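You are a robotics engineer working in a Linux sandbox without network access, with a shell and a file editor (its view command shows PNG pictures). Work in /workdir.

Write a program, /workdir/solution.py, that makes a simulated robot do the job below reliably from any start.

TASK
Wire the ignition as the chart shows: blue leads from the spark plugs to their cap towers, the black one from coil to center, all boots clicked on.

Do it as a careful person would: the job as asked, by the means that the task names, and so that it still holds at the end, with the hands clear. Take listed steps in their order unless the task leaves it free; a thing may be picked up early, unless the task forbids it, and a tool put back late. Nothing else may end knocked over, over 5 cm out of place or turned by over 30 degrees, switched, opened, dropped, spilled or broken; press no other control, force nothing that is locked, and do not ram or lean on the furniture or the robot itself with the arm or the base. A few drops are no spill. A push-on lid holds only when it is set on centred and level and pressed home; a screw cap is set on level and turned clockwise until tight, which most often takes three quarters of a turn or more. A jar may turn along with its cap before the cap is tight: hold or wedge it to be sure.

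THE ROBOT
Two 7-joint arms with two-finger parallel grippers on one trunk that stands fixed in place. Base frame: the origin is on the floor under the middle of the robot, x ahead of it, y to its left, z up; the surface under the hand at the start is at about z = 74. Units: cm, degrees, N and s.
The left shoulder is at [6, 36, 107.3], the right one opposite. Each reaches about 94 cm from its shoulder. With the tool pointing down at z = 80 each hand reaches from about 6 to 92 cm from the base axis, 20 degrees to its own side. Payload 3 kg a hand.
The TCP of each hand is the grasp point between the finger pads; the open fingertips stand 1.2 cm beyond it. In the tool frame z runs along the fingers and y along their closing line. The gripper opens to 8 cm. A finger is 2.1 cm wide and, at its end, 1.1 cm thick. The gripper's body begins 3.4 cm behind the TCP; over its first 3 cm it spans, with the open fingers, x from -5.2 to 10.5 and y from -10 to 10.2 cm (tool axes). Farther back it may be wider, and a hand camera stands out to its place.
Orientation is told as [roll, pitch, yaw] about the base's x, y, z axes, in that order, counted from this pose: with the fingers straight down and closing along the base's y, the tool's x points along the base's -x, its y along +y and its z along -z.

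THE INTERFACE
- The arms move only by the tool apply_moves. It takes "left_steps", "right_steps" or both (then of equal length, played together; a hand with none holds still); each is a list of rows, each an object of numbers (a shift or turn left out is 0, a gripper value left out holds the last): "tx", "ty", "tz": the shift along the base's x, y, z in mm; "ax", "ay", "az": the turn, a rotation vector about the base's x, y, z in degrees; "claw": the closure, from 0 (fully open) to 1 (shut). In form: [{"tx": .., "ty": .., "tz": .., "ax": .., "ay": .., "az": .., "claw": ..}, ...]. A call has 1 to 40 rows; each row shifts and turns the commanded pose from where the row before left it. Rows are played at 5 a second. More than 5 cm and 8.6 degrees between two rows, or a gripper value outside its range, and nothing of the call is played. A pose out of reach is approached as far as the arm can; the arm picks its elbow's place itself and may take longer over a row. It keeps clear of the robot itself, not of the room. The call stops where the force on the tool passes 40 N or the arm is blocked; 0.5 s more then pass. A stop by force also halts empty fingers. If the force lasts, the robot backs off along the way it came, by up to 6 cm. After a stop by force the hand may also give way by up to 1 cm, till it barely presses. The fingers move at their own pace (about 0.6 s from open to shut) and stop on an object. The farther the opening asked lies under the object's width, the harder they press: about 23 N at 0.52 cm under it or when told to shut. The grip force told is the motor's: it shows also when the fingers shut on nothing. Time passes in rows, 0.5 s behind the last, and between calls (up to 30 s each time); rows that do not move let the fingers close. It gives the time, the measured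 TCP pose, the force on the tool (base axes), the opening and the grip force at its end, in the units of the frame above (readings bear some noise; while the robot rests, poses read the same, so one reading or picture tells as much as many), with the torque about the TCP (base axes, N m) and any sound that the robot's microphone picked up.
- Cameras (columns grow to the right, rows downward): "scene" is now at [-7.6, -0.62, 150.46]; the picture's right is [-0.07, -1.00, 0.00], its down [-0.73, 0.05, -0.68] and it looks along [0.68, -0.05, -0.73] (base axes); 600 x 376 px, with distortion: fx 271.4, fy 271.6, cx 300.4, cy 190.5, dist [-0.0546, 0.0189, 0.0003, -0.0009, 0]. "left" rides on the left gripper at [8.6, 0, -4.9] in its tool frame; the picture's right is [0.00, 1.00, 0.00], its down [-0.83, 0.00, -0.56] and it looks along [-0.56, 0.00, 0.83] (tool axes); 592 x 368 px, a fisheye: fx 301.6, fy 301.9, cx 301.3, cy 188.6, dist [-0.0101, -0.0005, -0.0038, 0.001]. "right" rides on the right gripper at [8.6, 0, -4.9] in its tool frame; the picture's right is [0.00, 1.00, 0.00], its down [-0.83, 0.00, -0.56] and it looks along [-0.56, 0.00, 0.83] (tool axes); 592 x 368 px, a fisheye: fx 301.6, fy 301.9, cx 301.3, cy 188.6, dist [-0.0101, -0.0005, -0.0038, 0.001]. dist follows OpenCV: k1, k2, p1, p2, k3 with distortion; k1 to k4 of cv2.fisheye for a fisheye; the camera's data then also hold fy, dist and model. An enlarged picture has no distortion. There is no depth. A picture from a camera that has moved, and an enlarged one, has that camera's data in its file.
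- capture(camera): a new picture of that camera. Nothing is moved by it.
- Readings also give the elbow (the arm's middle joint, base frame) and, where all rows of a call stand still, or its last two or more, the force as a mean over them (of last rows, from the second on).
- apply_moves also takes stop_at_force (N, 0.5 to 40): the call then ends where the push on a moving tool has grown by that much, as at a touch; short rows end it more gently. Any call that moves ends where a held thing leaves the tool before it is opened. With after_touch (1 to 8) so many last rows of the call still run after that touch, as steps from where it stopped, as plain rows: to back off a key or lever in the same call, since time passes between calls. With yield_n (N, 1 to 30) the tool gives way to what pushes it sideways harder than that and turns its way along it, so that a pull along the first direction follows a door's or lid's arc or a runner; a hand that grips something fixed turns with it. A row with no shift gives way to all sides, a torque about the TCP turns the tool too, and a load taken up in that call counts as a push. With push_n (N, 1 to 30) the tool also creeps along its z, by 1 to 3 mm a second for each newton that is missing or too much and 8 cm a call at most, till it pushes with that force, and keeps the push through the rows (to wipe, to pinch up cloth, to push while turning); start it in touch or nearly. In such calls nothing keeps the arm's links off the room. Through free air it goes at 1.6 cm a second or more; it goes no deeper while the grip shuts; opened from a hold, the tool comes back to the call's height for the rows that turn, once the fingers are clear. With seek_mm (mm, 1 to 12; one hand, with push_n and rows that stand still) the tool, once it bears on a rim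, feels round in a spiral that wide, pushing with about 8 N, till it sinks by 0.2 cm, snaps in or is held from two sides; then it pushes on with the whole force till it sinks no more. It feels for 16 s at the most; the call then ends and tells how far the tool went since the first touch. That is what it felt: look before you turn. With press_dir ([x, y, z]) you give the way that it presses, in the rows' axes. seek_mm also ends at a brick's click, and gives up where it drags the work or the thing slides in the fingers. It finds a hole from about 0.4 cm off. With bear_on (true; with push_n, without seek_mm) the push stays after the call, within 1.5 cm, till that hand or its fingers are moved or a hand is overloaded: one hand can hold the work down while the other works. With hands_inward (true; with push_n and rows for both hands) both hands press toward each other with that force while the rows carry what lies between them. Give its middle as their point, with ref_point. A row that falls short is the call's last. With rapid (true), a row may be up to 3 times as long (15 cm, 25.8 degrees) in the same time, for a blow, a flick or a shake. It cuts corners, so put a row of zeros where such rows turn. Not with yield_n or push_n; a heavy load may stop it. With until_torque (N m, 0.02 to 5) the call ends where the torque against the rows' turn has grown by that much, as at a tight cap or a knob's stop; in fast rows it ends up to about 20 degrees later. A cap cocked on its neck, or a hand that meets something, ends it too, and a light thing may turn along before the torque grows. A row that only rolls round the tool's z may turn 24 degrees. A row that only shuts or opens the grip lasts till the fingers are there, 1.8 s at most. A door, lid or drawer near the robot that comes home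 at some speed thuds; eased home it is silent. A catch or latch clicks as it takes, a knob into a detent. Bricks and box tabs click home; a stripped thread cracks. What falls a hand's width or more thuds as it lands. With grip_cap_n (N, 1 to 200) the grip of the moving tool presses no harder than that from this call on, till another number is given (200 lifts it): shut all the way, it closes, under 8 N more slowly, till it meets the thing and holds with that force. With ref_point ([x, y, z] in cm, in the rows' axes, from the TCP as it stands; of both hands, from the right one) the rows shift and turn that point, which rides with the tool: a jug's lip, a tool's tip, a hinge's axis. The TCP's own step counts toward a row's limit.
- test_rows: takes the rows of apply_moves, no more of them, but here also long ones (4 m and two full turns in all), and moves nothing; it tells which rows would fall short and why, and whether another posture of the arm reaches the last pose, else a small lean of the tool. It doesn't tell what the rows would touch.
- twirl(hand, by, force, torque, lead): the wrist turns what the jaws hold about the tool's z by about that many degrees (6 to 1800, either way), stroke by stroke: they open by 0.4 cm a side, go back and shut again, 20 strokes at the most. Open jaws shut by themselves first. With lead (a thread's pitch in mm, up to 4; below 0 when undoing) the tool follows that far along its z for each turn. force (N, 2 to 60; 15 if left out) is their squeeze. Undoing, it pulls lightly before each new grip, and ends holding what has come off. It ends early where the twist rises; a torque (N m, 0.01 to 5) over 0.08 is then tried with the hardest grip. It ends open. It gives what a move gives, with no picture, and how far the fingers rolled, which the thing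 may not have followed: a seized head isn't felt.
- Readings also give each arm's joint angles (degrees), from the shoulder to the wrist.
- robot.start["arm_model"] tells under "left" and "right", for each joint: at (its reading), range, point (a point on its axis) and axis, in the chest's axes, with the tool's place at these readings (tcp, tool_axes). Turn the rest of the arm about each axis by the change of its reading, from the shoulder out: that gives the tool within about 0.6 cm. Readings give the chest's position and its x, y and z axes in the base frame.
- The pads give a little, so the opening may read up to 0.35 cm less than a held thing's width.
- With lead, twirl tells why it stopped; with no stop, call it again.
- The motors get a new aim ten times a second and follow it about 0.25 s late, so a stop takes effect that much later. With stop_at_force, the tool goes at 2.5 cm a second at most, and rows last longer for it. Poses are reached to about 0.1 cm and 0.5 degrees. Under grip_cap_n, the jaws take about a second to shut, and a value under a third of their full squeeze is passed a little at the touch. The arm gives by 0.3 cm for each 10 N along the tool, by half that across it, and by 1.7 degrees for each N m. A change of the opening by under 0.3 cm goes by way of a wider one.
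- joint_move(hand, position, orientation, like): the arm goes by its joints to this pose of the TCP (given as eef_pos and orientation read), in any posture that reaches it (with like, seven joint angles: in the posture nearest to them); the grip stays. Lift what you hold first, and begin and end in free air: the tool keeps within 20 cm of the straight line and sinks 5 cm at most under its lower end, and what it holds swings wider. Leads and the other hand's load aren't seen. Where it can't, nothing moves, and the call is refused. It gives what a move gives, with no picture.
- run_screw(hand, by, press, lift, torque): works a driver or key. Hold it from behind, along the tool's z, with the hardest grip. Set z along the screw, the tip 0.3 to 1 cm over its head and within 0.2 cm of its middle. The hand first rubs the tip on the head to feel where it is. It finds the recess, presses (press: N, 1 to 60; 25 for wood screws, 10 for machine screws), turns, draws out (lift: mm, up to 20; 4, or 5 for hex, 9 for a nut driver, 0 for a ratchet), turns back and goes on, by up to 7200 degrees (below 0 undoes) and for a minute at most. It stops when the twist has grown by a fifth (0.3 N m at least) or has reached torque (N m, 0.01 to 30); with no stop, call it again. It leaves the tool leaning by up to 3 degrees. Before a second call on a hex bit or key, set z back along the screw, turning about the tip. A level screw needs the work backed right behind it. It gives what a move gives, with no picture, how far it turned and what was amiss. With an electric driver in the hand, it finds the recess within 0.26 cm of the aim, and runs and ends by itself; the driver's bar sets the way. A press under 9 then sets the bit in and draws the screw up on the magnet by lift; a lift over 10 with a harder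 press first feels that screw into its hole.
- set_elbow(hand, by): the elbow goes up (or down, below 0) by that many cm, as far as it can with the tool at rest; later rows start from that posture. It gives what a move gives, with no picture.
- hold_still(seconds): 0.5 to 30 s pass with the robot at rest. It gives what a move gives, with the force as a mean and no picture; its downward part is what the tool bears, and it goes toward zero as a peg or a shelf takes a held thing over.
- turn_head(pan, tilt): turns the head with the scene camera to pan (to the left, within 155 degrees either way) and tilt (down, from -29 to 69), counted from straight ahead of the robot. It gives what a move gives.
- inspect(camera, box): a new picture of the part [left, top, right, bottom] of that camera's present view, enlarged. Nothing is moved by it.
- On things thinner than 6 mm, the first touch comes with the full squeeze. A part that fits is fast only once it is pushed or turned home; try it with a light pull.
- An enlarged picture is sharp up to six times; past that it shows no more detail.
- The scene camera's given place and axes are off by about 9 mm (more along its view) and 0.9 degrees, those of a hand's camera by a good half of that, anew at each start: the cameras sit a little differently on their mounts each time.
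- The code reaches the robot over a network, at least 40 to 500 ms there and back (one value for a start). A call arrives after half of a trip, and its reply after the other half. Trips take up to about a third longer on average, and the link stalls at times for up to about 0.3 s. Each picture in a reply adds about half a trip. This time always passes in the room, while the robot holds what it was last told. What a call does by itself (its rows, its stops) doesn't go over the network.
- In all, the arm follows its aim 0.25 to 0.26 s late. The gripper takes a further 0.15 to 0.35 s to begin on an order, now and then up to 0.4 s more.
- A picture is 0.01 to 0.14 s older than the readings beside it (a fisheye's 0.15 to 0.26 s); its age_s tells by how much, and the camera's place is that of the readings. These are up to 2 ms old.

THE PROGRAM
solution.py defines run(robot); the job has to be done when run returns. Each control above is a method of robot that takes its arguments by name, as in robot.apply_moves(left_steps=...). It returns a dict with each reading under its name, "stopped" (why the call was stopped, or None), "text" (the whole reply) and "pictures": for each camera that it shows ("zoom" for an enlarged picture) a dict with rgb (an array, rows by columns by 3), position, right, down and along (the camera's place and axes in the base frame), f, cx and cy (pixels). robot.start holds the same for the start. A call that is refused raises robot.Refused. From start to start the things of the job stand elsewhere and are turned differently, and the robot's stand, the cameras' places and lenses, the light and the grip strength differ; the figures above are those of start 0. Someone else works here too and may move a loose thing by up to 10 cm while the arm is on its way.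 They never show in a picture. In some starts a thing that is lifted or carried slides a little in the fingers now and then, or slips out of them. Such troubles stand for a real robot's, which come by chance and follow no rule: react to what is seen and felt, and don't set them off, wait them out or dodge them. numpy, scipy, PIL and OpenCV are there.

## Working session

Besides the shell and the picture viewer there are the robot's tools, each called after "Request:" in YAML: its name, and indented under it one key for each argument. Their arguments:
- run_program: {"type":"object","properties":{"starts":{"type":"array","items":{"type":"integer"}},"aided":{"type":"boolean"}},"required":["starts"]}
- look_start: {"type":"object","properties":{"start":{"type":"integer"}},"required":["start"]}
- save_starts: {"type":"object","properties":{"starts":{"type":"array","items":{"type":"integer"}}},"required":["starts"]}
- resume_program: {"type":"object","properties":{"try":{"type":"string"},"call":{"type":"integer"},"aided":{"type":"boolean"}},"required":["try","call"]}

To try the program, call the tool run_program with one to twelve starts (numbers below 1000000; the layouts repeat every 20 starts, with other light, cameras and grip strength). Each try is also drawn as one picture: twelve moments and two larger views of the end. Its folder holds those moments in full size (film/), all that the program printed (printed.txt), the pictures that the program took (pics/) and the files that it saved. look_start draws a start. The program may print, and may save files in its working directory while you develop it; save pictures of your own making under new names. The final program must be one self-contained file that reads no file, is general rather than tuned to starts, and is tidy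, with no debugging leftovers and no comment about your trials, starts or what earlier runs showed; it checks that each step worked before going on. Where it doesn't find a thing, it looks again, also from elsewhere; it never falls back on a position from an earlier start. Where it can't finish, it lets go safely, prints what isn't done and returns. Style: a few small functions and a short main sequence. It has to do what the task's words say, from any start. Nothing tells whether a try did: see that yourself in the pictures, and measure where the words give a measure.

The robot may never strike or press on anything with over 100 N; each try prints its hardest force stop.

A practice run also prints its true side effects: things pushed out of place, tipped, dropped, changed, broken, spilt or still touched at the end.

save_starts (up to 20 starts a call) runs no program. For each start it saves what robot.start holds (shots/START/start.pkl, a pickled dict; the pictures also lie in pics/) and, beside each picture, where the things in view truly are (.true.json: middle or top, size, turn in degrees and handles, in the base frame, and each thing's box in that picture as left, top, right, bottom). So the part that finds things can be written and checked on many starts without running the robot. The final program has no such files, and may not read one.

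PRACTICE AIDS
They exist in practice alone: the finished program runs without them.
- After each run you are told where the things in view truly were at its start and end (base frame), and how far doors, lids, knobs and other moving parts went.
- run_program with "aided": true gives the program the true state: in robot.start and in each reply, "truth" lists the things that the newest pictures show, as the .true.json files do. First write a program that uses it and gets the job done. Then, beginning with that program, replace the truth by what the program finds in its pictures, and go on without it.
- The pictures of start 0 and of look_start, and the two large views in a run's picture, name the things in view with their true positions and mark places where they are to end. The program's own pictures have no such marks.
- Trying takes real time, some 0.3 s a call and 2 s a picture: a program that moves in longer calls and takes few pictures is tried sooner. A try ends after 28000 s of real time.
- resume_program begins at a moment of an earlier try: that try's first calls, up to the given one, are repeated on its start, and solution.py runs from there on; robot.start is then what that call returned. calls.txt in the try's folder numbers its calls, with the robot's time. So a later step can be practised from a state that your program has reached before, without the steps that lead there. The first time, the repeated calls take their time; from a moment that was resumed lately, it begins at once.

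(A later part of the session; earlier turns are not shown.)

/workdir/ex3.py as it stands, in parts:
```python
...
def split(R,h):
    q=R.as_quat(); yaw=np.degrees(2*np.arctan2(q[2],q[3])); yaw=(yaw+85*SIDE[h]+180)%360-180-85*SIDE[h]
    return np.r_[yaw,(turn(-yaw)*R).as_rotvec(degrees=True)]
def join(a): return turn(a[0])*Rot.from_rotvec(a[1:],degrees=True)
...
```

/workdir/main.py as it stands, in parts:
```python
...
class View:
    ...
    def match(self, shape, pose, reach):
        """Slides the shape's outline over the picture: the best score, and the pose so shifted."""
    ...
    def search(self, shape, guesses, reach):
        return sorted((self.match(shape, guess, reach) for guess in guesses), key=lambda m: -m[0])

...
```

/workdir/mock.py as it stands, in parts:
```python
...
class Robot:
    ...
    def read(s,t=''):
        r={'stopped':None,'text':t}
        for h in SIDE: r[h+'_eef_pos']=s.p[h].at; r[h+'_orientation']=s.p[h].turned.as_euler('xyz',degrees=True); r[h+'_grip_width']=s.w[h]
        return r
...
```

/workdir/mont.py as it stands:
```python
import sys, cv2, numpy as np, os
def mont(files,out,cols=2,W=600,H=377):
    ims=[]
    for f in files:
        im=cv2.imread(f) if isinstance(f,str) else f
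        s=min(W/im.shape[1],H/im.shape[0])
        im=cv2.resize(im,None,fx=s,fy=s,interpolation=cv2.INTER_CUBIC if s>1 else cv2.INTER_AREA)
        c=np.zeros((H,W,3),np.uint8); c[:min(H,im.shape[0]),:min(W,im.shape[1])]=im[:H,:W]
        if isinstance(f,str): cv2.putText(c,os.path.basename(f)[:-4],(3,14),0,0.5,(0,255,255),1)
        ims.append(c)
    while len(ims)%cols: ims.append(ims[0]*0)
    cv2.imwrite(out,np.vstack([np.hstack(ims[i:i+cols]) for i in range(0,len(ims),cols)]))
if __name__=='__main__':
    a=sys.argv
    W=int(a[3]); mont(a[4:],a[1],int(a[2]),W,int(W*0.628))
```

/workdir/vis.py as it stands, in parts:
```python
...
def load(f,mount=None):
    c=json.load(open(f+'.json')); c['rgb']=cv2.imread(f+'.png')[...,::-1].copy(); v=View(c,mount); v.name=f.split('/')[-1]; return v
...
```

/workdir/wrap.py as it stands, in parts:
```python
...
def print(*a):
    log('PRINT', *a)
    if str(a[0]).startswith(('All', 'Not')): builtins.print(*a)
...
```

Request:
run_program:
  starts: [22,23,24,25,26,27,28,29,30,31]

```text
start 22: the program ran to its end; ended at 1732 s after 921 calls; force stops 0; side effects: none; picture: runs/022_start22/film.png
truly, at the start (base frame, cm): blue spark lead middle [64.0, 16.5, 75.6]; blue lead boot middle [80.4, 16.5, 76.3], turned -180.0 degrees; blue lead boot middle [47.6, 16.5, 76.3], turned 0.0 degrees; blue spark lead middle [64.0, 21.3, 75.6]; blue lead boot middle [80.4, 21.3, 76.3], turned -180.0 degrees; blue lead boot middle [47.6, 21.3, 76.3], turned 0.0 degrees; blue spark lead middle [64.0, 26.1, 75.6]; blue lead boot middle [80.4, 26.1, 76.3], turned -180.0 degrees; blue lead boot middle [47.6, 26.1, 76.3], turned 0.0 degrees; blue spark lead middle [64.0, 30.9, 75.6]; blue lead boot middle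 [80.4, 30.9, 76.3], turned -180.0 degrees; blue lead boot middle [47.6, 30.9, 76.3], turned 0.0 degrees; blue spark lead middle [64.0, -33.8, 75.6]; blue lead boot middle [80.4, -33.8, 76.3], turned -180.0 degrees; blue lead boot middle [47.6, -33.8, 76.3], turned 0.0 degrees; blue spark lead middle [64.0, -38.6, 75.6]
truly, at the end (base frame, cm): blue spark lead middle [63.7, -8.8, 84.6]; blue lead boot middle [56.0, 1.6, 82.0], turned -26.0 degrees; blue lead boot middle [69.4, -10.6, 87.2], turned -105.0 degrees; blue spark lead middle [63.2, -0.5, 83.9]; blue lead boot middle [69.3, 0.6, 87.1], turned 107.0 degrees; blue lead boot middle [56.0, -11.6, 81.9], turned 36.0 degrees; blue spark lead middle [69.2, -16.8, 85.4]; blue lead boot middle [73.9, -8.0, 87.3], turned -80.0 degrees; blue lead boot middle [56.1, -16.4, 82.0], turned 7.0 degrees; blue spark lead middle [67.5, 3.4, 83.6]; blue lead boot middle [73.8, -1.9, 87.2], turned 95.0 degrees; blue lead boot middle [56.1, -2.5, 81.9], turned 20.0 degrees; blue spark lead middle [60.9, -12.9, 85.5]; blue lead boot middle [65.0, -8.1, 87.2], turned -105.0 degrees; blue lead boot middle [56.0, -7.5, 82.0], turned -19.0 degrees; blue spark lead middle [65.3, 7.6, 84.3]
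Not done: coil lead

start 23: the program ran to its end; ended at 1495 s after 714 calls; force stops 0; side effects: none; picture: runs/022_start23/film.png
truly, at the start (base frame, cm): blue spark lead middle [64.0, 16.5, 75.6]; blue lead boot middle [80.4, 16.5, 76.3], turned 180.0 degrees; blue lead boot middle [47.6, 16.5, 76.3], turned 0.0 degrees; blue spark lead middle [64.0, 21.3, 75.6]; blue lead boot middle [80.4, 21.3, 76.3], turned 180.0 degrees; blue lead boot middle [47.6, 21.3, 76.3], turned 0.0 degrees; blue spark lead middle [64.0, 26.1, 75.6]; blue lead boot middle [80.4, 26.1, 76.3], turned 180.0 degrees; blue lead boot middle [47.6, 26.1, 76.3], turned 0.0 degrees; blue spark lead middle [64.0, 30.9, 75.6]; blue lead boot middle [80.4, 30.9, 76.3], turned 180.0 degrees; blue lead boot middle [47.6, 30.9, 76.3], turned 0.0 degrees; blue spark lead middle [64.0, -33.8, 75.6]; blue lead boot middle [80.4, -33.8, 76.3], turned 180.0 degrees; blue lead boot middle [47.6, -33.8, 76.3], turned 0.0 degrees; blue spark lead middle [64.0, -38.6, 75.6]
truly, at the end (base frame, cm): blue spark lead middle [63.3, -9.0, 84.4]; blue lead boot middle [56.0, 1.6, 82.0], turned -27.0 degrees; blue lead boot middle [69.3, -10.7, 87.1], turned -105.0 degrees; blue spark lead middle [64.0, -1.5, 85.2]; blue lead boot middle [69.3, 0.6, 87.1], turned 106.0 degrees; blue lead boot middle [56.0, -11.6, 82.0], turned 31.0 degrees; blue spark lead middle [69.1, -17.1, 85.0]; blue lead boot middle [56.1, -16.4, 81.9], turned 8.0 degrees; blue lead boot middle [73.9, -8.2, 87.1], turned -79.0 degrees; blue spark lead middle [67.2, 3.8, 83.7]; blue lead boot middle [73.8, -1.9, 87.1], turned 100.0 degrees; blue lead boot middle [56.1, -2.5, 81.9], turned 23.0 degrees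; blue spark lead middle [60.7, -12.2, 85.5]; blue lead boot middle [65.0, -8.1, 87.1], turned -105.0 degrees; blue lead boot middle [56.0, -7.5, 82.0], turned -17.0 degrees; blue spark lead middle [63.5, 7.9, 86.2]
All seven leads are clicked on.

start 24: the program ran to its end; ended at 956 s after 515 calls; force stops 0; side effects: none; picture: runs/022_start24/film.png
truly, at the start (base frame, cm): blue spark lead middle [64.0, 16.5, 75.6]; blue lead boot middle [80.4, 16.5, 76.3], turned 180.0 degrees; blue lead boot middle [47.6, 16.5, 76.3], turned 0.0 degrees; blue spark lead middle [64.0, 21.3, 75.6]; blue lead boot middle [80.4, 21.3, 76.3], turned 180.0 degrees; blue lead boot middle [47.6, 21.3, 76.3], turned 0.0 degrees; blue spark lead middle [64.0, 26.1, 75.6]; blue lead boot middle [80.4, 26.1, 76.3], turned 180.0 degrees; blue lead boot middle [47.6, 26.1, 76.3], turned 0.0 degrees; blue spark lead middle [64.0, 30.9, 75.6]; blue lead boot middle [80.4, 30.9, 76.3], turned 180.0 degrees; blue lead boot middle [47.6, 30.9, 76.3], turned 0.0 degrees; blue spark lead middle [64.0, -33.8, 75.6]; blue lead boot middle [80.4, -33.8, 76.3], turned 180.0 degrees; blue lead boot middle [47.6, -33.8, 76.3], turned 0.0 degrees; blue spark lead middle [64.0, -38.6, 75.6]
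truly, at the end (base frame, cm): blue spark lead middle [63.4, -8.5, 84.4]; blue lead boot middle [56.0, 1.7, 82.0], turned -20.0 degrees; blue lead boot middle [69.3, -10.6, 87.1], turned -106.0 degrees; blue spark lead middle [63.2, -0.5, 83.9]; blue lead boot middle [69.3, 0.6, 87.1], turned 105.0 degrees; blue lead boot middle [56.0, -11.5, 81.9], turned 34.0 degrees; blue spark lead middle [69.0, -16.8, 85.3]; blue lead boot middle [56.1, -16.4, 81.9], turned 9.0 degrees; blue lead boot middle [73.9, -8.1, 87.1], turned -80.0 degrees; blue spark lead middle [67.4, 3.5, 83.5]; blue lead boot middle [73.8, -1.9, 87.1], turned 97.0 degrees; blue lead boot middle [56.1, -2.5, 81.9], turned 21.0 degrees; blue spark lead middle [62.1, -13.6, 84.8]; blue lead boot middle [65.0, -8.1, 87.1], turned -105.0 degrees; blue lead boot middle [56.0, -7.5, 82.0], turned -20.0 degrees; blue spark lead middle [64.5, 7.9, 86.6]
All seven leads are clicked on.

start 25: the program ran to its end; ended at 944 s after 533 calls; force stops 0; side effects: none; picture: runs/022_start25/film.png
truly, at the start (base frame, cm): blue spark lead middle [64.0, 16.5, 75.6]; blue lead boot middle [80.4, 16.5, 76.3], turned -180.0 degrees; blue lead boot middle [47.6, 16.5, 76.3], turned 0.0 degrees; blue spark lead middle [64.0, 21.3, 75.6]; blue lead boot middle [80.4, 21.3, 76.3], turned -180.0 degrees; blue lead boot middle [47.6, 21.3, 76.3], turned 0.0 degrees; blue spark lead middle [64.0, 26.1, 75.6]; blue lead boot middle [80.4, 26.1, 76.3], turned -180.0 degrees; blue lead boot middle [47.6, 26.1, 76.3], turned 0.0 degrees; blue spark lead middle [64.0, 30.9, 75.6]; blue lead boot middle [80.4, 30.9, 76.3], turned -180.0 degrees; blue lead boot middle [47.6, 30.9, 76.3],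 turned 0.0 degrees; blue spark lead middle [64.0, -33.8, 75.6]; blue lead boot middle [80.4, -33.8, 76.3], turned -180.0 degrees; blue lead boot middle [47.6, -33.8, 76.3], turned 0.0 degrees; blue spark lead middle [64.0, -38.6, 75.6]
truly, at the end (base frame, cm): blue spark lead middle [63.8, -8.9, 84.5]; blue lead boot middle [56.0, 1.6, 82.0], turned -26.0 degrees; blue lead boot middle [69.3, -10.6, 87.1], turned -104.0 degrees; blue spark lead middle [63.1, -0.3, 83.8]; blue lead boot middle [69.3, 0.6, 87.1], turned 105.0 degrees; blue lead boot middle [56.0, -11.5, 81.9], turned 36.0 degrees; blue spark lead middle [69.1, -16.8, 85.2]; blue lead boot middle [56.1, -16.4, 81.9], turned 8.0 degrees; blue lead boot middle [73.9, -8.1, 87.1], turned -80.0 degrees; blue spark lead middle [67.3, 3.3, 84.0]; blue lead boot middle [73.8, -1.9, 87.1], turned 100.0 degrees; blue lead boot middle [56.1, -2.4, 81.9], turned 19.0 degrees; blue spark lead middle [61.8, -13.7, 84.8]; blue lead boot middle [65.0, -8.1, 87.2], turned -100.0 degrees; blue lead boot middle [56.0, -7.5, 82.0], turned -22.0 degrees; blue spark lead middle [65.4, 7.7, 84.9]
All seven leads are clicked on.

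start 26: the program ran to its end; ended at 887 s after 527 calls; force stops 0; side effects: none; picture: runs/022_start26/film.png
truly, at the start (base frame, cm): blue spark lead middle [64.0, 16.5, 75.6]; blue lead boot middle [80.4, 16.5, 76.3], turned 180.0 degrees; blue lead boot middle [47.6, 16.5, 76.3], turned 0.0 degrees; blue spark lead middle [64.0, 21.3, 75.6]; blue lead boot middle [80.4, 21.3, 76.3], turned 180.0 degrees; blue lead boot middle [47.6, 21.3, 76.3], turned 0.0 degrees; blue spark lead middle [64.0, 26.1, 75.6]; blue lead boot middle [80.4, 26.1, 76.3], turned 180.0 degrees; blue lead boot middle [47.6, 26.1, 76.3], turned 0.0 degrees; blue spark lead middle [64.0, 30.9, 75.6]; blue lead boot middle [80.4, 30.9, 76.3], turned 180.0 degrees; blue lead boot middle [47.6, 30.9, 76.3], turned 0.0 degrees; blue spark lead middle [64.0, -33.8, 75.6]; blue lead boot middle [80.4, -33.8, 76.3], turned 180.0 degrees; blue lead boot middle [47.6, -33.8, 76.3], turned 0.0 degrees; blue spark lead middle [64.0, -38.6, 75.6]
truly, at the end (base frame, cm): blue spark lead middle [63.7, -9.1, 84.7]; blue lead boot middle [56.0, 1.6, 82.0], turned -27.0 degrees; blue lead boot middle [69.3, -10.6, 87.1], turned -105.0 degrees; blue spark lead middle [63.1, -0.1, 83.7]; blue lead boot middle [69.3, 0.6, 87.1], turned 106.0 degrees; blue lead boot middle [56.1, -11.5, 81.9], turned 36.0 degrees; blue spark lead middle [69.6, -16.1, 84.9]; blue lead boot middle [56.1, -16.4, 81.9], turned 9.0 degrees; blue lead boot middle [73.9, -8.1, 87.1], turned -80.0 degrees; blue spark lead middle [67.4, 3.7, 83.7]; blue lead boot middle [73.8, -1.9, 87.2], turned 96.0 degrees; blue lead boot middle [56.1, -2.5, 81.9], turned 23.0 degrees; blue spark lead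 middle [60.8, -12.2, 85.3]; blue lead boot middle [65.0, -8.0, 87.3], turned -106.0 degrees; blue lead boot middle [56.1, -7.5, 82.0], turned -18.0 degrees; blue spark lead middle [62.8, 7.7, 86.5]
All seven leads are clicked on.

start 27: the program ran to its end; ended at 1154 s after 589 calls; force stops 0; side effects: none; picture: runs/022_start27/film.png
truly, at the start (base frame, cm): blue spark lead middle [64.0, 16.5, 75.6]; blue lead boot middle [80.4, 16.5, 76.3], turned -180.0 degrees; blue lead boot middle [47.6, 16.5, 76.3], turned 0.0 degrees; blue spark lead middle [64.0, 21.3, 75.6]; blue lead boot middle [80.4, 21.3, 76.3], turned -180.0 degrees; blue lead boot middle [47.6, 21.3, 76.3], turned 0.0 degrees; blue spark lead middle [64.0, 26.1, 75.6]; blue lead boot middle [80.4, 26.1, 76.3], turned -180.0 degrees; blue lead boot middle [47.6, 26.1, 76.3], turned 0.0 degrees; blue spark lead middle [64.0, 30.9, 75.6]; blue lead boot middle [80.4, 30.9, 76.3], turned -180.0 degrees; blue lead boot middle [47.6, 30.9, 76.3], turned 0.0 degrees; blue spark lead middle [64.0, -33.8, 75.6]; blue lead boot middle [80.4, -33.8, 76.3], turned -180.0 degrees; blue lead boot middle [47.6, -33.8, 76.3], turned 0.0 degrees; blue spark lead middle [64.0, -38.6, 75.6]
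truly, at the end (base frame, cm): blue spark lead middle [63.4, -9.1, 84.0]; blue lead boot middle [56.0, 1.6, 82.0], turned -25.0 degrees; blue lead boot middle [69.3, -10.6, 87.1], turned -104.0 degrees; blue spark lead middle [63.3, -0.4, 83.8]; blue lead boot middle [69.3, 0.6, 87.1], turned 105.0 degrees; blue lead boot middle [56.0, -11.5, 81.9], turned 32.0 degrees; blue spark lead middle [69.1, -16.9, 85.3]; blue lead boot middle [56.1, -16.4, 81.9], turned 9.0 degrees; blue lead boot middle [74.0, -8.1, 87.1], turned -78.0 degrees; blue spark lead middle [67.4, 3.8, 83.4]; blue lead boot middle [73.8, -1.9, 87.1], turned 97.0 degrees; blue lead boot middle [56.1, -2.4, 81.9], turned 25.0 degrees; blue spark lead middle [62.2, -13.8, 84.7]; blue lead boot middle [65.0, -8.1, 87.1], turned -106.0 degrees; blue lead boot middle [56.0, -7.5, 82.0], turned -21.0 degrees; blue spark lead middle [65.5, 7.7, 84.6]
All seven leads are clicked on.

start 28: the program ran to its end; ended at 848 s after 505 calls; force stops 0; side effects: none; picture: runs/022_start28/film.png
truly, at the start (base frame, cm): blue spark lead middle [64.0, 16.5, 75.6]; blue lead boot middle [80.4, 16.5, 76.3], turned 180.0 degrees; blue lead boot middle [47.6, 16.5, 76.3], turned 0.0 degrees; blue spark lead middle [64.0, 21.3, 75.6]; blue lead boot middle [80.4, 21.3, 76.3], turned 180.0 degrees; blue lead boot middle [47.6, 21.3, 76.3], turned 0.0 degrees; blue spark lead middle [64.0, 26.1, 75.6]; blue lead boot middle [80.4, 26.1, 76.3], turned 180.0 degrees; blue lead boot middle [47.6, 26.1, 76.3], turned 0.0 degrees; blue spark lead middle [64.0, 30.9, 75.6]; blue lead boot middle [80.4, 30.9, 76.3], turned 180.0 degrees; blue lead boot middle [47.6, 30.9, 76.3], turned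 0.0 degrees; blue spark lead middle [64.0, -33.8, 75.6]; blue lead boot middle [80.4, -33.8, 76.3], turned 180.0 degrees; blue lead boot middle [47.6, -33.8, 76.3], turned 0.0 degrees; blue spark lead middle [64.0, -38.6, 75.6]
truly, at the end (base frame, cm): blue spark lead middle [63.9, -9.0, 84.5]; blue lead boot middle [56.0, 1.6, 82.0], turned -23.0 degrees; blue lead boot middle [69.3, -10.6, 87.1], turned -105.0 degrees; blue spark lead middle [63.4, -0.4, 83.8]; blue lead boot middle [69.3, 0.6, 87.1], turned 105.0 degrees; blue lead boot middle [56.0, -11.5, 81.9], turned 35.0 degrees; blue spark lead middle [69.0, -17.0, 85.2]; blue lead boot middle [56.1, -16.4, 81.9], turned 10.0 degrees; blue lead boot middle [73.9, -8.1, 87.1], turned -80.0 degrees; blue spark lead middle [67.2, 3.7, 83.6]; blue lead boot middle [73.8, -1.9, 87.1], turned 98.0 degrees; blue lead boot middle [56.1, -2.5, 81.9], turned 22.0 degrees; blue spark lead middle [61.7, -14.0, 85.1]; blue lead boot middle [65.0, -8.1, 87.2], turned -103.0 degrees; blue lead boot middle [56.0, -7.5, 82.0], turned -24.0 degrees; blue spark lead middle [62.3, 7.1, 86.6]
All seven leads are clicked on.

start 29: the program ran to its end; ended at 1161 s after 614 calls; force stops 0; side effects: none; picture: runs/022_start29/film.png
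truly, at the start (base frame, cm): blue spark lead middle [64.0, 16.5, 75.6]; blue lead boot middle [80.4, 16.5, 76.3], turned 180.0 degrees; blue lead boot middle [47.6, 16.5, 76.3], turned 0.0 degrees; blue spark lead middle [64.0, 21.3, 75.6]; blue lead boot middle [80.4, 21.3, 76.3], turned 180.0 degrees; blue lead boot middle [47.6, 21.3, 76.3], turned 0.0 degrees; blue spark lead middle [64.0, 26.1, 75.6]; blue lead boot middle [80.4, 26.1, 76.3], turned 180.0 degrees; blue lead boot middle [47.6, 26.1, 76.3], turned 0.0 degrees; blue spark lead middle [64.0, 30.9, 75.6]; blue lead boot middle [80.4, 30.9, 76.3], turned 180.0 degrees; blue lead boot middle [47.6, 30.9, 76.3], turned 0.0 degrees; blue spark lead middle [64.0, -33.8, 75.6]; blue lead boot middle [80.4, -33.8, 76.3], turned 180.0 degrees; blue lead boot middle [47.6, -33.8, 76.3], turned 0.0 degrees; blue spark lead middle [64.0, -38.6, 75.6]
truly, at the end (base frame, cm): blue spark lead middle [63.3, -9.3, 84.2]; blue lead boot middle [56.0, 1.6, 82.0], turned -26.0 degrees; blue lead boot middle [69.4, -10.6, 87.1], turned -103.0 degrees; blue spark lead middle [63.7, -0.6, 84.2]; blue lead boot middle [69.3, 0.6, 87.1], turned 105.0 degrees; blue lead boot middle [56.0, -11.5, 81.9], turned 33.0 degrees; blue spark lead middle [69.0, -17.0, 85.0]; blue lead boot middle [56.1, -16.4, 81.9], turned 8.0 degrees; blue lead boot middle [73.9, -8.1, 87.1], turned -80.0 degrees; blue spark lead middle [67.7, 3.5, 84.2]; blue lead boot middle [73.8, -1.9, 87.2], turned 98.0 degrees; blue lead boot middle [56.1, -2.5, 82.0], turned 19.0 degrees; blue spark lead middle [62.4, -13.9, 84.7]; blue lead boot middle [65.0, -8.1, 87.1], turned -105.0 degrees; blue lead boot middle [56.0, -7.5, 82.0], turned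 -24.0 degrees; blue spark lead middle [65.1, 7.8, 85.8]
All seven leads are clicked on.

start 30: the program ran to its end; ended at 855 s after 498 calls; force stops 0; side effects: none; picture: runs/022_start30/film.png
truly, at the start (base frame, cm): blue spark lead middle [64.0, 16.5, 75.6]; blue lead boot middle [80.4, 16.5, 76.3], turned 180.0 degrees; blue lead boot middle [47.6, 16.5, 76.3], turned 0.0 degrees; blue spark lead middle [64.0, 21.3, 75.6]; blue lead boot middle [80.4, 21.3, 76.3], turned 180.0 degrees; blue lead boot middle [47.6, 21.3, 76.3], turned 0.0 degrees; blue spark lead middle [64.0, 26.1, 75.6]; blue lead boot middle [80.4, 26.1, 76.3], turned 180.0 degrees; blue lead boot middle [47.6, 26.1, 76.3], turned 0.0 degrees; blue spark lead middle [64.0, 30.9, 75.6]; blue lead boot middle [80.4, 30.9, 76.3], turned 180.0 degrees; blue lead boot middle [47.6, 30.9, 76.3], turned 0.0 degrees; blue spark lead middle [64.0, -33.8, 75.6]; blue lead boot middle [80.4, -33.8, 76.3], turned 180.0 degrees; blue lead boot middle [47.6, -33.8, 76.3], turned 0.0 degrees; blue spark lead middle [64.0, -38.6, 75.6]
truly, at the end (base frame, cm): blue spark lead middle [63.4, -9.0, 84.2]; blue lead boot middle [56.0, 1.6, 82.0], turned -27.0 degrees; blue lead boot middle [69.3, -10.6, 87.1], turned -105.0 degrees; blue spark lead middle [63.3, -0.4, 83.7]; blue lead boot middle [69.3, 0.6, 87.1], turned 105.0 degrees; blue lead boot middle [56.0, -11.6, 82.0], turned 33.0 degrees; blue spark lead middle [69.1, -17.1, 85.0]; blue lead boot middle [56.1, -16.4, 81.9], turned 8.0 degrees; blue lead boot middle [74.0, -8.2, 87.1], turned -79.0 degrees; blue spark lead middle [67.3, 3.6, 83.5]; blue lead boot middle [73.8, -1.9, 87.1], turned 98.0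 degrees; blue lead boot middle [56.1, -2.4, 81.9], turned 21.0 degrees; blue spark lead middle [62.3, -13.9, 84.6]; blue lead boot middle [65.0, -8.1, 87.1], turned -105.0 degrees; blue lead boot middle [56.0, -7.5, 82.0], turned -21.0 degrees; blue spark lead middle [65.5, 7.6, 84.3]
All seven leads are clicked on.

start 31: the program ran to its end; ended at 874 s after 505 calls; force stops 0; side effects: none; picture: runs/022_start31/film.png
truly, at the start (base frame, cm): blue spark lead middle [64.0, 16.5, 75.6]; blue lead boot middle [80.4, 16.5, 76.3], turned 180.0 degrees; blue lead boot middle [47.6, 16.5, 76.3], turned 0.0 degrees; blue spark lead middle [64.0, 21.3, 75.6]; blue lead boot middle [80.4, 21.3, 76.3], turned 180.0 degrees; blue lead boot middle [47.6, 21.3, 76.3], turned 0.0 degrees; blue spark lead middle [64.0, 26.1, 75.6]; blue lead boot middle [80.4, 26.1, 76.3], turned 180.0 degrees; blue lead boot middle [47.6, 26.1, 76.3], turned 0.0 degrees; blue spark lead middle [64.0, 30.9, 75.6]; blue lead boot middle [80.4, 30.9, 76.3], turned 180.0 degrees; blue lead boot middle [47.6, 30.9, 76.3], turned 0.0 degrees; blue spark lead middle [64.0, -33.8, 75.6]; blue lead boot middle [80.4, -33.8, 76.3], turned 180.0 degrees; blue lead boot middle [47.6, -33.8, 76.3], turned 0.0 degrees; blue spark lead middle [64.0, -38.6, 75.6]
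truly, at the end (base frame, cm): blue spark lead middle [63.6, -8.8, 84.3]; blue lead boot middle [56.0, 1.6, 82.0], turned -27.0 degrees; blue lead boot middle [69.3, -10.6, 87.1], turned -105.0 degrees; blue spark lead middle [63.2, -0.3, 83.8]; blue lead boot middle [69.3, 0.6, 87.1], turned 105.0 degrees; blue lead boot middle [56.0, -11.5, 82.0], turned 34.0 degrees; blue spark lead middle [69.1, -17.1, 85.0]; blue lead boot middle [56.1, -16.4, 81.9], turned 9.0 degrees; blue lead boot middle [74.0, -8.1, 87.1], turned -79.0 degrees; blue spark lead middle [67.2, 3.6, 83.7]; blue lead boot middle [73.8, -1.9, 87.1], turned 100.0 degrees; blue lead boot middle [56.1, -2.5, 81.9], turned 20.0 degrees; blue spark lead middle [61.1, -13.3, 85.1]; blue lead boot middle [65.0, -8.1, 87.1], turned -105.0 degrees; blue lead boot middle [56.0, -7.5, 82.0], turned -21.0 degrees; blue spark lead middle [65.4, 7.7, 85.1]
All seven leads are clicked on.
```

```bash
cd /workdir; python3 ev.py 022; cat > clicks.py <<'E'
import glob,re,sys
for f in sorted(glob.glob('runs/%s_start*/out.txt'%sys.argv[1])):
    L=open(f).read().split('\n'); o=[]; lead=''
    for i,l in enumerate(L):
        if l.startswith('LEAD'): lead=l.split()[2][:2]
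        if 'check_grip<click_on' in l and l.startswith('   FIT'):
            seq=[]
            for m in L[i+1:i+6]:
                if m.startswith('   FIT'): continue
                if not re.match(r'#\d+ \S+ click_on<fit ',m): break
                seq.append(m)
            r=''
            for m in seq[1:]:
                z=re.search(r"\[([\d.]+), (-?[\d.]+), ([\d.]+)\], \[.*?\], \[(-?\d+), (-?\d+), (-?\d+)\]",m)
                if 'snap' in m: r+='S%s'%z[6]; break
                r+='(%s)'%z[3]
            else: r+='X'+seq[0].split()[0] if seq else '?'
            o.append(lead+':'+r if not re.fullmatch(r'S-?\d+',r) else r[1:])
    print(f[5:16],' '.join(o))
E
python3 clicks.py 022; awk '/^LEAD coil/{p=1} p' runs/022_start22/out.txt | grep -E "FIT|PRINT|hang|untwist|lay_out|CABLES" | sed -e "s/[(),']//g" | cut -c1-200 | head -70
```

```text
22: || 3 || 6 lostL#144 regrip#181 || 5 || 2 || 1 || 4 || le "coil lead: the boot does not click on"#548x3 regrip#679 LAY#695 room#705x4 nocable#767 room#775x2 nocable#809 room#817x2 nocable#851 room#859x2 nocable#893 room#901x2 "Stopped: coil lead cannot be fitted"#915 "Not done: coil lead"#921
23: || 3 || 6 || 5 || 2 || 1 "lead 1: the boot does not click on"#374 "lead 1: row 1 steps farther than a row can; nothing moved"#390 "lead 1: the boot does not click on"#443 || 4 || le regrip#598x3 "All seven leads are clicked on."#711
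24: || 3 || 6 || 5 || 2 || 1 || 4 || le "All seven leads are clicked on."#515
25: || 3 || 6 || 5 || 2 || 1 || 4 || le regrip#475 "All seven leads are clicked on."#530
26: || 3 || 6 || 5 || 2 || 1 || 4 regrip#405 || le "All seven leads are clicked on."#524
27: || 3 || 6 || 5 || 2 || 1 || 4 || le regrip#467x3 "All seven leads are clicked on."#589
28: || 3 || 6 || 5 || 2 || 1 || 4 || le "All seven leads are clicked on."#505
29: || 3 || 6 || 5 || 2 || 1 || 4 || le "coil lead: the boot does not click on"#498x2 "All seven leads are clicked on."#611
30: || 3 || 6 || 5 || 2 || 1 || 4 || le "All seven leads are clicked on."#495
31: || 3 || 6 || 5 || 2 || 1 || 4 || le "All seven leads are clicked on."#505
022_start22 2 0 3 0 1 1 1 2 2 0 0 2 le:(90.2)(90.06)(92.07)X#529 le:(90.2)(90.06)(92.07)(94.09)X#529 le:(90.04)(89.99)(91.99)X#537 le:(90.04)(89.99)(91.99)(93.93)X#537 le:(90.06)(90.11)(92.07)X#545 le:(90.06)(90.11)(92.07)X#545 le:(89.3)(89.27)(91.18)(93.87)X#583 le:(89.28)(89.09)(91.1)(93.72)X#591 le:(89.29)(89.1)(91.08)X#599 le:(89.81)(89.56)(91.57)(94.15)X#637 le:(90.31)(89.68)(91.67)(94.12)X#645 le:(89.8)(89.7)(91.66)X#653
022_start23 1 1 2 15 1 0 2 0 1:(82.24)(82.23)(84.23)(86.79)X#355 1:(82.21)(82.2)(84.23)(86.75)X#363 1:(82.27)(82.21)(84.24)X#371 1:(82.31)(82.28)(84.24)(86.93)X#424 1:(82.35)(82.33)(84.35)(86.81)X#432 1:(82.3)(82.27)(84.27)X#440 0 -1 1 0 le:? le:? le:(89.17)S0 0
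022_start24 1 2 1 17 1 17 2:(83.2)S0 0 2 3 1 2 le:(89.09)(89.06)(91.12)(93.71)X#480 le:(89.04)S1 3
022_start25 1 16 0 15 2 2 0 19 2 1 1 -1 le:? le:? le:(88.55)S0 3
022_start26 1 0 0 2 1 0 1 0 0 1 3 -1 -1 1
022_start27 1 1 1 16 0 2 0 16 1 0 -1 16 14 3
022_start28 3 1 1 1 2 1 1 16 2 0 2 1 15 2
022_start29 2 2 0 3 0 2 0 1 0 0 1 1 le:(89.85)(89.26)(91.34)(93.77)X#479 le:(89.29)(89.13)(91.17)(93.82)X#487 le:(89.22)(89.21)(91.11)X#495 le:(90.03)(89.51)(91.51)X#533 le:(90.03)(89.51)(91.51)(94.07)X#533 le:(90.01)(89.98)(91.88)X#541 le:(90.01)(89.98)(91.88)(94.08)X#541 le:(90.0)(89.58)(91.5)X#549 le:(90.0)(89.58)(91.5)X#549 le:(90.82)(89.17)(91.09)(93.99)X#587 0 0
022_start30 1 1 1 0 1 0 1 18 1 0 2 1 2 1
022_start31 0 1 1 1 0 1 2 -1 1 1 0 2 2 3
   FIT 494 pick right score 0.64 [ 47.2  -29.03  77.02] [ 0.  0. -0.]  25.5s
   FIT 499 seize<pick right score 0.64 [ 47.2  -29.02  77.08] [ 0.  0. -0.] vs guess [-0.01  0.01  0.06] [ 0.1 -0.2 -0. ]  3.0s
#504 915.0 hang<catch r [57.81 -40.03 128.41] [0 -7 90] [0 0 0] 1.72 41
   FIT 509 untwist<catch left score 0.56 [ 58.07 -29.63 107.63] [-25. -79. -67.] vs guess [ 1.54  0.05 -1.4 ] [-1.8 14.1  4.7]  6.6s
   FIT 513 seize<catch left score 0.53 [ 58.25 -28.97 107.28] [ -4. -62. -93.] vs guess [-0.45  0.2   0.59] [-3.7 18.6 -4.2]  2.0s
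   FIT 520 check_grip<catch right score 0.55 [ 60.1  -28.42 102.74] [-1.  1. 89.] vs guess [-0.18  0.06  0.  ] [-0.2  0.7 -1.4]  5.1s
   FIT 523 check_grip<catch left score 0.39 [ 60.    -1.79 102.73] [  2.   3. -94.] vs guess [-0.22 -0.15  0.15] [ 2.   2.7 -4. ]  2.4s
   FIT 523 check_grip<catch left score 0.40 [ 59.99  -1.72 102.77] [  3.   4. -95.] vs guess [-0.29 -0.16  0.18] [ 3.2  4.1 -5.2]  10.2s
   FIT 528 check_grip<click_on<fit left score 0.37 [69.53 -5.08 94.64] [  -1.    0. -113.] vs guess [ 0.1  -0.06 -0.04] [-0.7  0.  -2.5]  4.8s
   FIT 528 check_grip<click_on<fit left score 0.41 [69.35 -4.71 94.79] [   9.    4. -118.] vs guess [-0.19 -0.36  0.11] [10.1  3.3 -8.2]  15.6s
   FIT 536 check_grip<click_on<fit left score 0.37 [69.53 -5.17 94.66] [   5.   -1. -110.] vs guess [0.16 0.08 0.01] [-3.1 -0.9  0.2]  3.1s
   FIT 536 check_grip<click_on<fit left score 0.40 [69.81 -5.11 94.69] [  -5.   -1. -108.] vs guess [0.01 0.34 0.01] [-13.4  -1.1   2.5]  12.7s
   FIT 544 check_grip<click_on<fit left score 0.38 [69.46 -5.21 94.56] [  -3.   -0. -110.] vs guess [ 0.08 -0.03  0.03] [ 1.7 -0.3  0.3]  5.8s
   FIT 544 check_grip<click_on<fit left score 0.40 [69.34 -4.86 94.62] [   7.   -6. -112.] vs guess [-0.21 -0.27  0.07] [11.2 -5.8 -1.6]  8.3s
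PRINT coil lead: the boot does not click on
#551 1051.2 lift<hang<catch l [69.08 -5.17 96.92] [0 -10 -104] [1 0 0] 1.73 42 r [69.43 -30.12 97.25] [0 -7 110] [0 -1 0] 1.72 40
#552 1054.7 spread<hang<catch l [60.11 7.94 124.64] [0 -7 -84] [0 0 0] 1.73 42 r [59.91 -18.0 124.6] [0 -7 90] [0 0 0] 1.71 41
#553 1056.5 release<hang<catch l [60.13 7.9 124.62] [0 -7 -84] [0 -1 0] 7.94 0
#554 1057.4 release<park<park_empty<hang<catch l [60.13 7.9 124.62] [0 -7 -84] [0 0 1] 7.94 0
#555 1060.2 park<park_empty<hang<catch l [51.99 34.01 105.24] [0 0 0] [0 0 0] 7.94 0
#556 1061.3 park<park_empty<hang<catch l [52.04 33.98 104.99] [0 0 0] [0 0 -1] 7.94 0
#557 1062.2 park_empty<hang<catch r [59.94 -17.99 124.56] [0 -7 90] [0 -1 -1] 1.71 41
#558 1064.8 hang<catch r [57.89 -40.26 128.46] [0 -7 90] [-1 0 0] 1.71 41
   FIT 563 untwist<catch left score 0.52 [ 58.08 -31.52 108.09] [-101.  -87.    8.] vs guess [ 1.86  0.06 -3.31] [-2.7  3.4  3.5]  5.1s
   FIT 567 seize<catch left score 0.58 [ 58.16 -30.16 107.49] [-25. -76. -70.] vs guess [-0.58  0.05  1.37] [-1.5 13.8  2.5]  1.8s
   FIT 574 check_grip<catch right score 0.54 [ 59.8  -28.33 102.5 ] [-0. -3. 89.] vs guess [-0.3   0.01 -0.01] [-0.4 -3.1 -0.9]  3.4s
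   FIT 577 check_grip<catch left score 0.42 [ 60.02  -1.97 102.92] [  0.   1. -90.] vs guess [-0.12 -0.15  0.23] [0.2 1.1 0.4]  3.2s
   FIT 582 check_grip<click_on<fit left score 0.46 [69.53 -4.71 95.02] [   2.    2. -108.] vs guess [-0.22 -0.19  0.28] [1.7 1.8 1.3]  3.6s
   FIT 590 check_grip<click_on<fit left score 0.47 [69.63 -5.03 94.81] [   1.   -0. -110.] vs guess [-0.04  0.02  0.11] [-1.  -0.6  0.2]  2.9s
   FIT 598 check_grip<click_on<fit left score 0.49 [69.65 -4.99 94.58] [   0.   -1. -110.] vs guess [-0.01  0.01  0.04] [-1.2 -1.1  0.1]  2.5s
PRINT coil lead: the boot does not click on
#605 1173.5 lift<hang<catch l [69.26 -5.57 96.9] [1 -4 -113] [1 1 1] 1.77 41 r [69.6 -29.8 97.34] [0 -4 111] [-1 0 0] 1.71 41
#606 1176.8 spread<hang<catch l [60.2 8.16 124.43] [0 -7 -91] [0 0 0] 1.77 41 r [60.1 -18.21 124.56] [0 -7 91] [0 0 0] 1.71 41
#607 1178.7 release<hang<catch l [60.21 8.13 124.48] [0 -7 -91] [0 0 0] 7.98 0
#608 1179.5 release<park<park_empty<hang<catch l [60.21 8.13 124.48] [0 -7 -91] [0 -1 0] 7.98 0
#609 1182.8 park<park_empty<hang<catch l [51.85 34.06 105.02] [0 0 0] [0 0 -1] 7.98 0
#610 1183.8 park<park_empty<hang<catch l [51.97 33.97 104.97] [0 0 0] [0 0 0] 7.98 0
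#611 1184.6 park_empty<hang<catch r [60.09 -18.21 124.55] [0 -7 91] [0 0 0] 1.71 41
#612 1187.1 hang<catch r [57.53 -39.74 128.5] [0 -4 90] [0 0 -1] 1.71 41
   FIT 617 untwist<catch left score 0.54 [ 57.73 -31.47 107.96] [-104.  -89.   11.] vs guess [ 1.74 -0.33 -3.26] [-3.5  3.9  0.7]  5.1s
   FIT 621 seize<catch left score 0.60 [ 57.75 -30.18 107.5 ] [-14. -74. -80.] vs guess [-0.46 -0.06  1.29] [ 0.2 15.9  3.3]  2.8s
   FIT 628 check_grip<catch right score 0.55 [ 60.14 -28.37 102.6 ] [-1. -3. 90.] vs guess [-0.    0.04 -0.04] [ 0.1 -0.7  0.6]  2.6s
   FIT 631 check_grip<catch left score 0.41 [ 60.05  -2.16 102.5 ] [  1.   3. -89.] vs guess [-0.    0.01  0.01] [0.8 2.4 1. ]  2.4s
   FIT 636 check_grip<click_on<fit left score 0.41 [69.64 -4.73 94.76] [   1.    3. -108.] vs guess [-0.4   0.01  0.1 ] [0.7 3.2 2.6]  2.8s
   FIT 644 check_grip<click_on<fit left score 0.45 [69.43 -5.51 94.62] [  -1.   -1. -111.] vs guess [ 0.38  0.08 -0.08] [-2.4 -0.4 -0.7]  2.7s
   FIT 652 check_grip<click_on<fit left score 0.44 [69.54 -5.04 94.67] [  -1.   -0. -110.] vs guess [-0.04  0.06  0.06] [ 0.6 -0.   0.3]  2.3s
PRINT coil lead: the boot does not click on
#659 1284.4 lift<hang<catch l [69.37 -5.43 97.1] [2 -9 -113] [0 1 0] 1.75 41 r [69.36 -29.75 97.1] [0 -4 111] [0 0 0] 1.71 42
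#660 1287.7 spread<hang<catch l [59.95 7.99 124.34] [0 -7 -92] [0 0 -1] 1.73 41 r [59.88 -18.1 124.46] [0 -7 91] [1 0 -1] 1.71 41
#661 1289.3 release<hang<catch r [59.88 -18.1 124.47] [0 -7 91] [-1 0 0] 7.98 0
#662 1290.2 park_empty<hang<catch l [59.96 7.97 124.36] [0 -7 -92] [-1 0 0] 1.73 40
#663 1291.1 release<park<park_empty<hang<catch r [59.88 -18.1 124.47] [0 -7 91] [-1 1 0] 7.98 0
#664 1294.1 park<park_empty<hang<catch r [52.06 -33.86 104.92] [0 0 0] [0 1 0] 7.98 0
#665 1295.2 park<park_empty<hang<catch r [52.03 -33.95 105.03] [0 0 0] [0 0 0] 7.98 0
#666 1297.7 hang<catch l [58.18 29.94 128.82] [0 -9 -94] [0 -1 0] 1.73 41
   FIT 671 untwist<catch right score 0.46 [ 57.79  20.43 111.48] [132. -75. -43.] vs guess [ 5.31  0.08 -2.55] [ -0.6  -5.8 -10.7]  5.4s
   FIT 675 seize<catch right score 0.53 [ 57.86  19.95 111.12] [-176.  -78.  -96.] vs guess [-0.25 -0.13  0.53] [-0.5 -2.4 11.9]  2.0s
   FIT 682 check_grip<catch left score 0.35 [ 59.95  17.66 102.08] [ -5.   3. -92.] vs guess [ 0.41  0.15 -0.3 ] [-3.1 -0.1 -2. ]  2.1s
   FIT 682 check_grip<catch left score 0.61 [ 59.84  19.33 102.5 ] [  1. -30. -95.] vs guess [-1.28  0.02  0.02] [  1.9 -32.9  -4.1]  12.1s
PRINT coil lead: the left hand needs a better grip
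#685 1344.1 lift<hang<lay_out l [59.8 18.06 101.95] [0 -7 -93] [-1 1 -1] 1.73 41 r [60.01 -8.13 102.19] [0 -7 90] [1 0 -2] 1.73 41
#686 1346.8 spread<hang<lay_out l [59.96 7.82 124.42] [0 -7 -88] [0 1 0] 1.73 41 r [60.09 -18.18 124.49] [0 -7 90] [0 0 -1] 1.73 41
#687 1348.5 release<hang<lay_out l [59.94 7.85 124.49] [0 -7 -88] [0 0 1] 7.97 0
#688 1349.3 release<park<park_empty<hang<lay_out l [59.95 7.85 124.49] [0 -7 -88] [0 1 0] 7.97 0
#689 1352.2 park<park_empty<hang<lay_out l [52.1 33.93 105.01] [0 0 0] [0 -1 0] 7.97 0
#690 1353.2 park<park_empty<hang<lay_out l [52.02 34.03 104.98] [0 0 0] [0 -1 0] 7.97 0
#691 1354.1 park_empty<hang<lay_out r [60.06 -18.16 124.52] [0 -7 90] [0 0 0] 1.73 41
#692 1356.5 hang<lay_out r [58.0 -39.76 128.55] [0 -7 90] [0 1 0] 1.73 40
#693 1372.4 lay_out r [68.34 -46.99 95.34] [0 0 0] [-1 0 0] 1.73 41
#694 1380.9 lay_out r [78.98 -46.98 78.91] [0 0 0] [1 0 1] 1.73 41
```

```bash
cd /workdir && python3 - <<'E'
import json
for f in ('021_start12/look_885','021_start12/look_881','021_start21/look_825','021_start12/look_931'):
    e=json.load(open('runs/%s.json'%f)); print(f,e['who'],[(t['name'],t['centre'],t.get('yaw'),t.get('tilt')) for t in e['truth']][:8])
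from mont import mont
r='runs/022_start'
import re
fs=[]
for s in (22,25,27,29,30,28):
    L=open(r+'%d/out.txt'%s).read().split('LEAD coil')[1]
    for k in ('untwist<catch','seize<catch'):
        m=re.search(r'FIT (\d+) %s.*'%k,L); fs.append(r+'%d/fit_%03d.jpg'%(s,int(m[1]))); print(s,m[0][:190])
    print(*[l[:180] for l in re.findall(r'FIT \d+ check_grip<catch left.*',L)[:2]],sep='\n')
mont(fs,'m.jpg',4,400,400)
E
```

```text
021_start12/look_885 seize<catch [('blue spark lead', [64.8, -9.8, 85.7], None, None), ('blue lead boot', [65.0, -8.1, 87.1], -104.0, 1), ('blue lead boot', [56.0, -7.5, 82.0], -23.0, 3), ('blue spark lead', [64.8, -1.7, 84.8], None, None), ('blue lead boot', [56.1, -11.6, 81.9], 30.0, 2), ('blue lead boot', [69.3, 0.6, 87.1], 105.0, 0), ('blue spark lead', [68.9, -16.7, 85.4], None, None), ('blue lead boot', [56.0, -16.4, 82.1], 15.0, 3)]
021_start12/look_881 untwist<catch [('blue spark lead', [64.8, -9.8, 85.7], None, None), ('blue lead boot', [65.0, -8.1, 87.1], -104.0, 1), ('blue lead boot', [56.0, -7.5, 82.0], -23.0, 3), ('blue spark lead', [64.8, -1.7, 84.8], None, None), ('blue lead boot', [56.1, -11.6, 81.9], 30.0, 2), ('blue lead boot', [69.3, 0.6, 87.1], 105.0, 0), ('blue spark lead', [68.9, -16.7, 85.4], None, None), ('blue lead boot', [56.0, -16.4, 82.1], 15.0, 3)]
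021_start21/look_825 untwist<catch [('blue spark lead', [63.5, -8.8, 84.2], None, None), ('blue lead boot', [69.4, -10.6, 87.2], -107.0, 4), ('blue lead boot', [56.0, 1.7, 82.1], -22.0, 4), ('blue spark lead', [63.6, -0.8, 83.8], None, None), ('blue lead boot', [69.4, 0.6, 87.1], 99.0, 2), ('blue lead boot', [56.0, -11.5, 81.9], 34.0, 2), ('blue spark lead', [69.8, -16.0, 85.0], None, None), ('blue lead boot', [56.1, -16.4, 81.9], 9.0, 1)]
021_start12/look_931 check_grip<catch [('blue spark lead', [64.8, -9.8, 85.7], None, None), ('blue lead boot', [65.0, -8.1, 87.1], -104.0, 1), ('blue lead boot', [56.0, -7.5, 82.0], -23.0, 3), ('blue spark lead', [64.8, -1.7, 84.8], None, None), ('blue lead boot', [56.1, -11.6, 81.9], 30.0, 2), ('blue lead boot', [69.3, 0.6, 87.1], 105.0, 0), ('blue spark lead', [68.9, -16.7, 85.4], None, None), ('blue lead boot', [56.0, -16.4, 82.1], 15.0, 3)]
22 FIT 509 untwist<catch left score 0.56 [ 58.07 -29.63 107.63] [-25. -79. -67.] vs guess [ 1.54  0.05 -1.4 ] [-1.8 14.1  4.7]  6.6s
22 FIT 513 seize<catch left score 0.53 [ 58.25 -28.97 107.28] [ -4. -62. -93.] vs guess [-0.45  0.2   0.59] [-3.7 18.6 -4.2]  2.0s
FIT 523 check_grip<catch left score 0.39 [ 60.    -1.79 102.73] [  2.   3. -94.] vs guess [-0.22 -0.15  0.15] [ 2.   2.7 -4. ]  2.4s
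FIT 523 check_grip<catch left score 0.40 [ 59.99  -1.72 102.77] [  3.   4. -95.] vs guess [-0.29 -0.16  0.18] [ 3.2  4.1 -5.2]  10.2s
25 FIT 459 untwist<catch left score 0.55 [ 58.43 -29.71 107.43] [-41. -81. -51.] vs guess [ 1.33  0.43 -1.53] [-1.9 11.   6. ]  6.2s
25 FIT 463 seize<catch left score 0.52 [ 58.73 -29.14 107.26] [-29. -58. -68.] vs guess [-0.21  0.29  0.55] [-4.6 21.9  8. ]  6.5s
FIT 473 check_grip<catch left score 0.35 [ 60.3   -1.69 102.68] [ -3.   4. -88.] vs guess [-0.32  0.2   0.13] [-3.5  3.6  2.5]  4.7s
FIT 473 check_grip<catch left score 0.39 [ 60.15  -0.63 101.21] [  9. -54. -98.] vs guess [-1.38  0.04 -1.33] [  3.7 -54.2  -3.2]  23.6s
27 FIT 459 untwist<catch left score 0.55 [ 58.21 -29.58 107.86] [-39. -81. -53.] vs guess [ 1.77  0.21 -1.41] [-1.7 11.1  5.6]  12.6s
27 FIT 463 seize<catch left score 0.54 [ 58.22 -28.69 107.36] [-14. -61. -76.] vs guess [-0.61  0.03  0.83] [ 2.3 21.1  2. ]  2.5s
FIT 473 check_grip<catch left score 0.35 [ 60.11  -2.72 102.51] [ -2.   4. -89.] vs guess [ 0.44 -0.05 -0.18] [-1.8  4.2  1.3]  7.7s
FIT 473 check_grip<catch left score 0.60 [ 60.14  -0.61 102.95] [  0. -34. -96.] vs guess [-1.67 -0.02  0.26] [ -1.7 -33.6  -6. ]  12.0s
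29 FIT 459 untwist<catch left score 0.55 [ 58.07 -29.02 107.38] [-27. -84. -65.] vs guess [ 1.33  0.08 -0.75] [-1.2  9.6  2.7]  14.4s
29 FIT 463 seize<catch left score 0.56 [ 58.13 -28.52 107.2 ] [-20. -68. -73.] vs guess [-0.23  0.05  0.47] [-1.4 15.2  4.4]  3.3s
FIT 470 check_grip<catch left score 0.37 [ 60.04  -1.83 102.86] [ -2.  -3. -90.] vs guess [-0.24  0.07  0.15] [-1.8 -2.7  0.1]  12.2s
FIT 470 check_grip<catch left score 0.40 [ 59.86  -1.53 102.97] [  3.  -3. -84.] vs guess [-0.54 -0.12  0.26] [ 3.4 -3.   5.8]  23.6s
30 FIT 459 untwist<catch left score 0.55 [ 58.13 -28.42 105.68] [-25. -89. -66.] vs guess [-0.32  0.1  -0.03] [-1.   4.5  0.3]  12.8s
30 FIT 463 seize<catch left score 0.56 [ 58.12 -28.12 105.64] [-114.  -89.   24.] vs guess [-0.04 -0.02  0.3 ] [ 1.6 -1.1  1.1]  1.8s
FIT 473 check_grip<catch left score 0.54 [ 60.02  -1.68 102.92] [  0.   4. -88.] vs guess [-0.4   0.03  0.25] [0.3 3.8 2. ]  4.9s
28 FIT 459 untwist<catch left score 0.55 [ 58.56 -28.35 106.41] [-39. -90. -53.] vs guess [ 0.41  0.55 -0.08] [-2.5  4.3  0.3]  12.3s
28 FIT 463 seize<catch left score 0.56 [ 58.41 -27.9  106.09] [-174.  -88.   83.] vs guess [-0.32 -0.17  0.44] [ 1.7 -2.8 -0. ]  2.3s
FIT 473 check_grip<catch left score 0.50 [ 60.05  -1.69 102.99] [ -0.   6. -89.] vs guess [-0.21  0.04  0.25] [-0.3  6.1  0.8]  4.9s
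```

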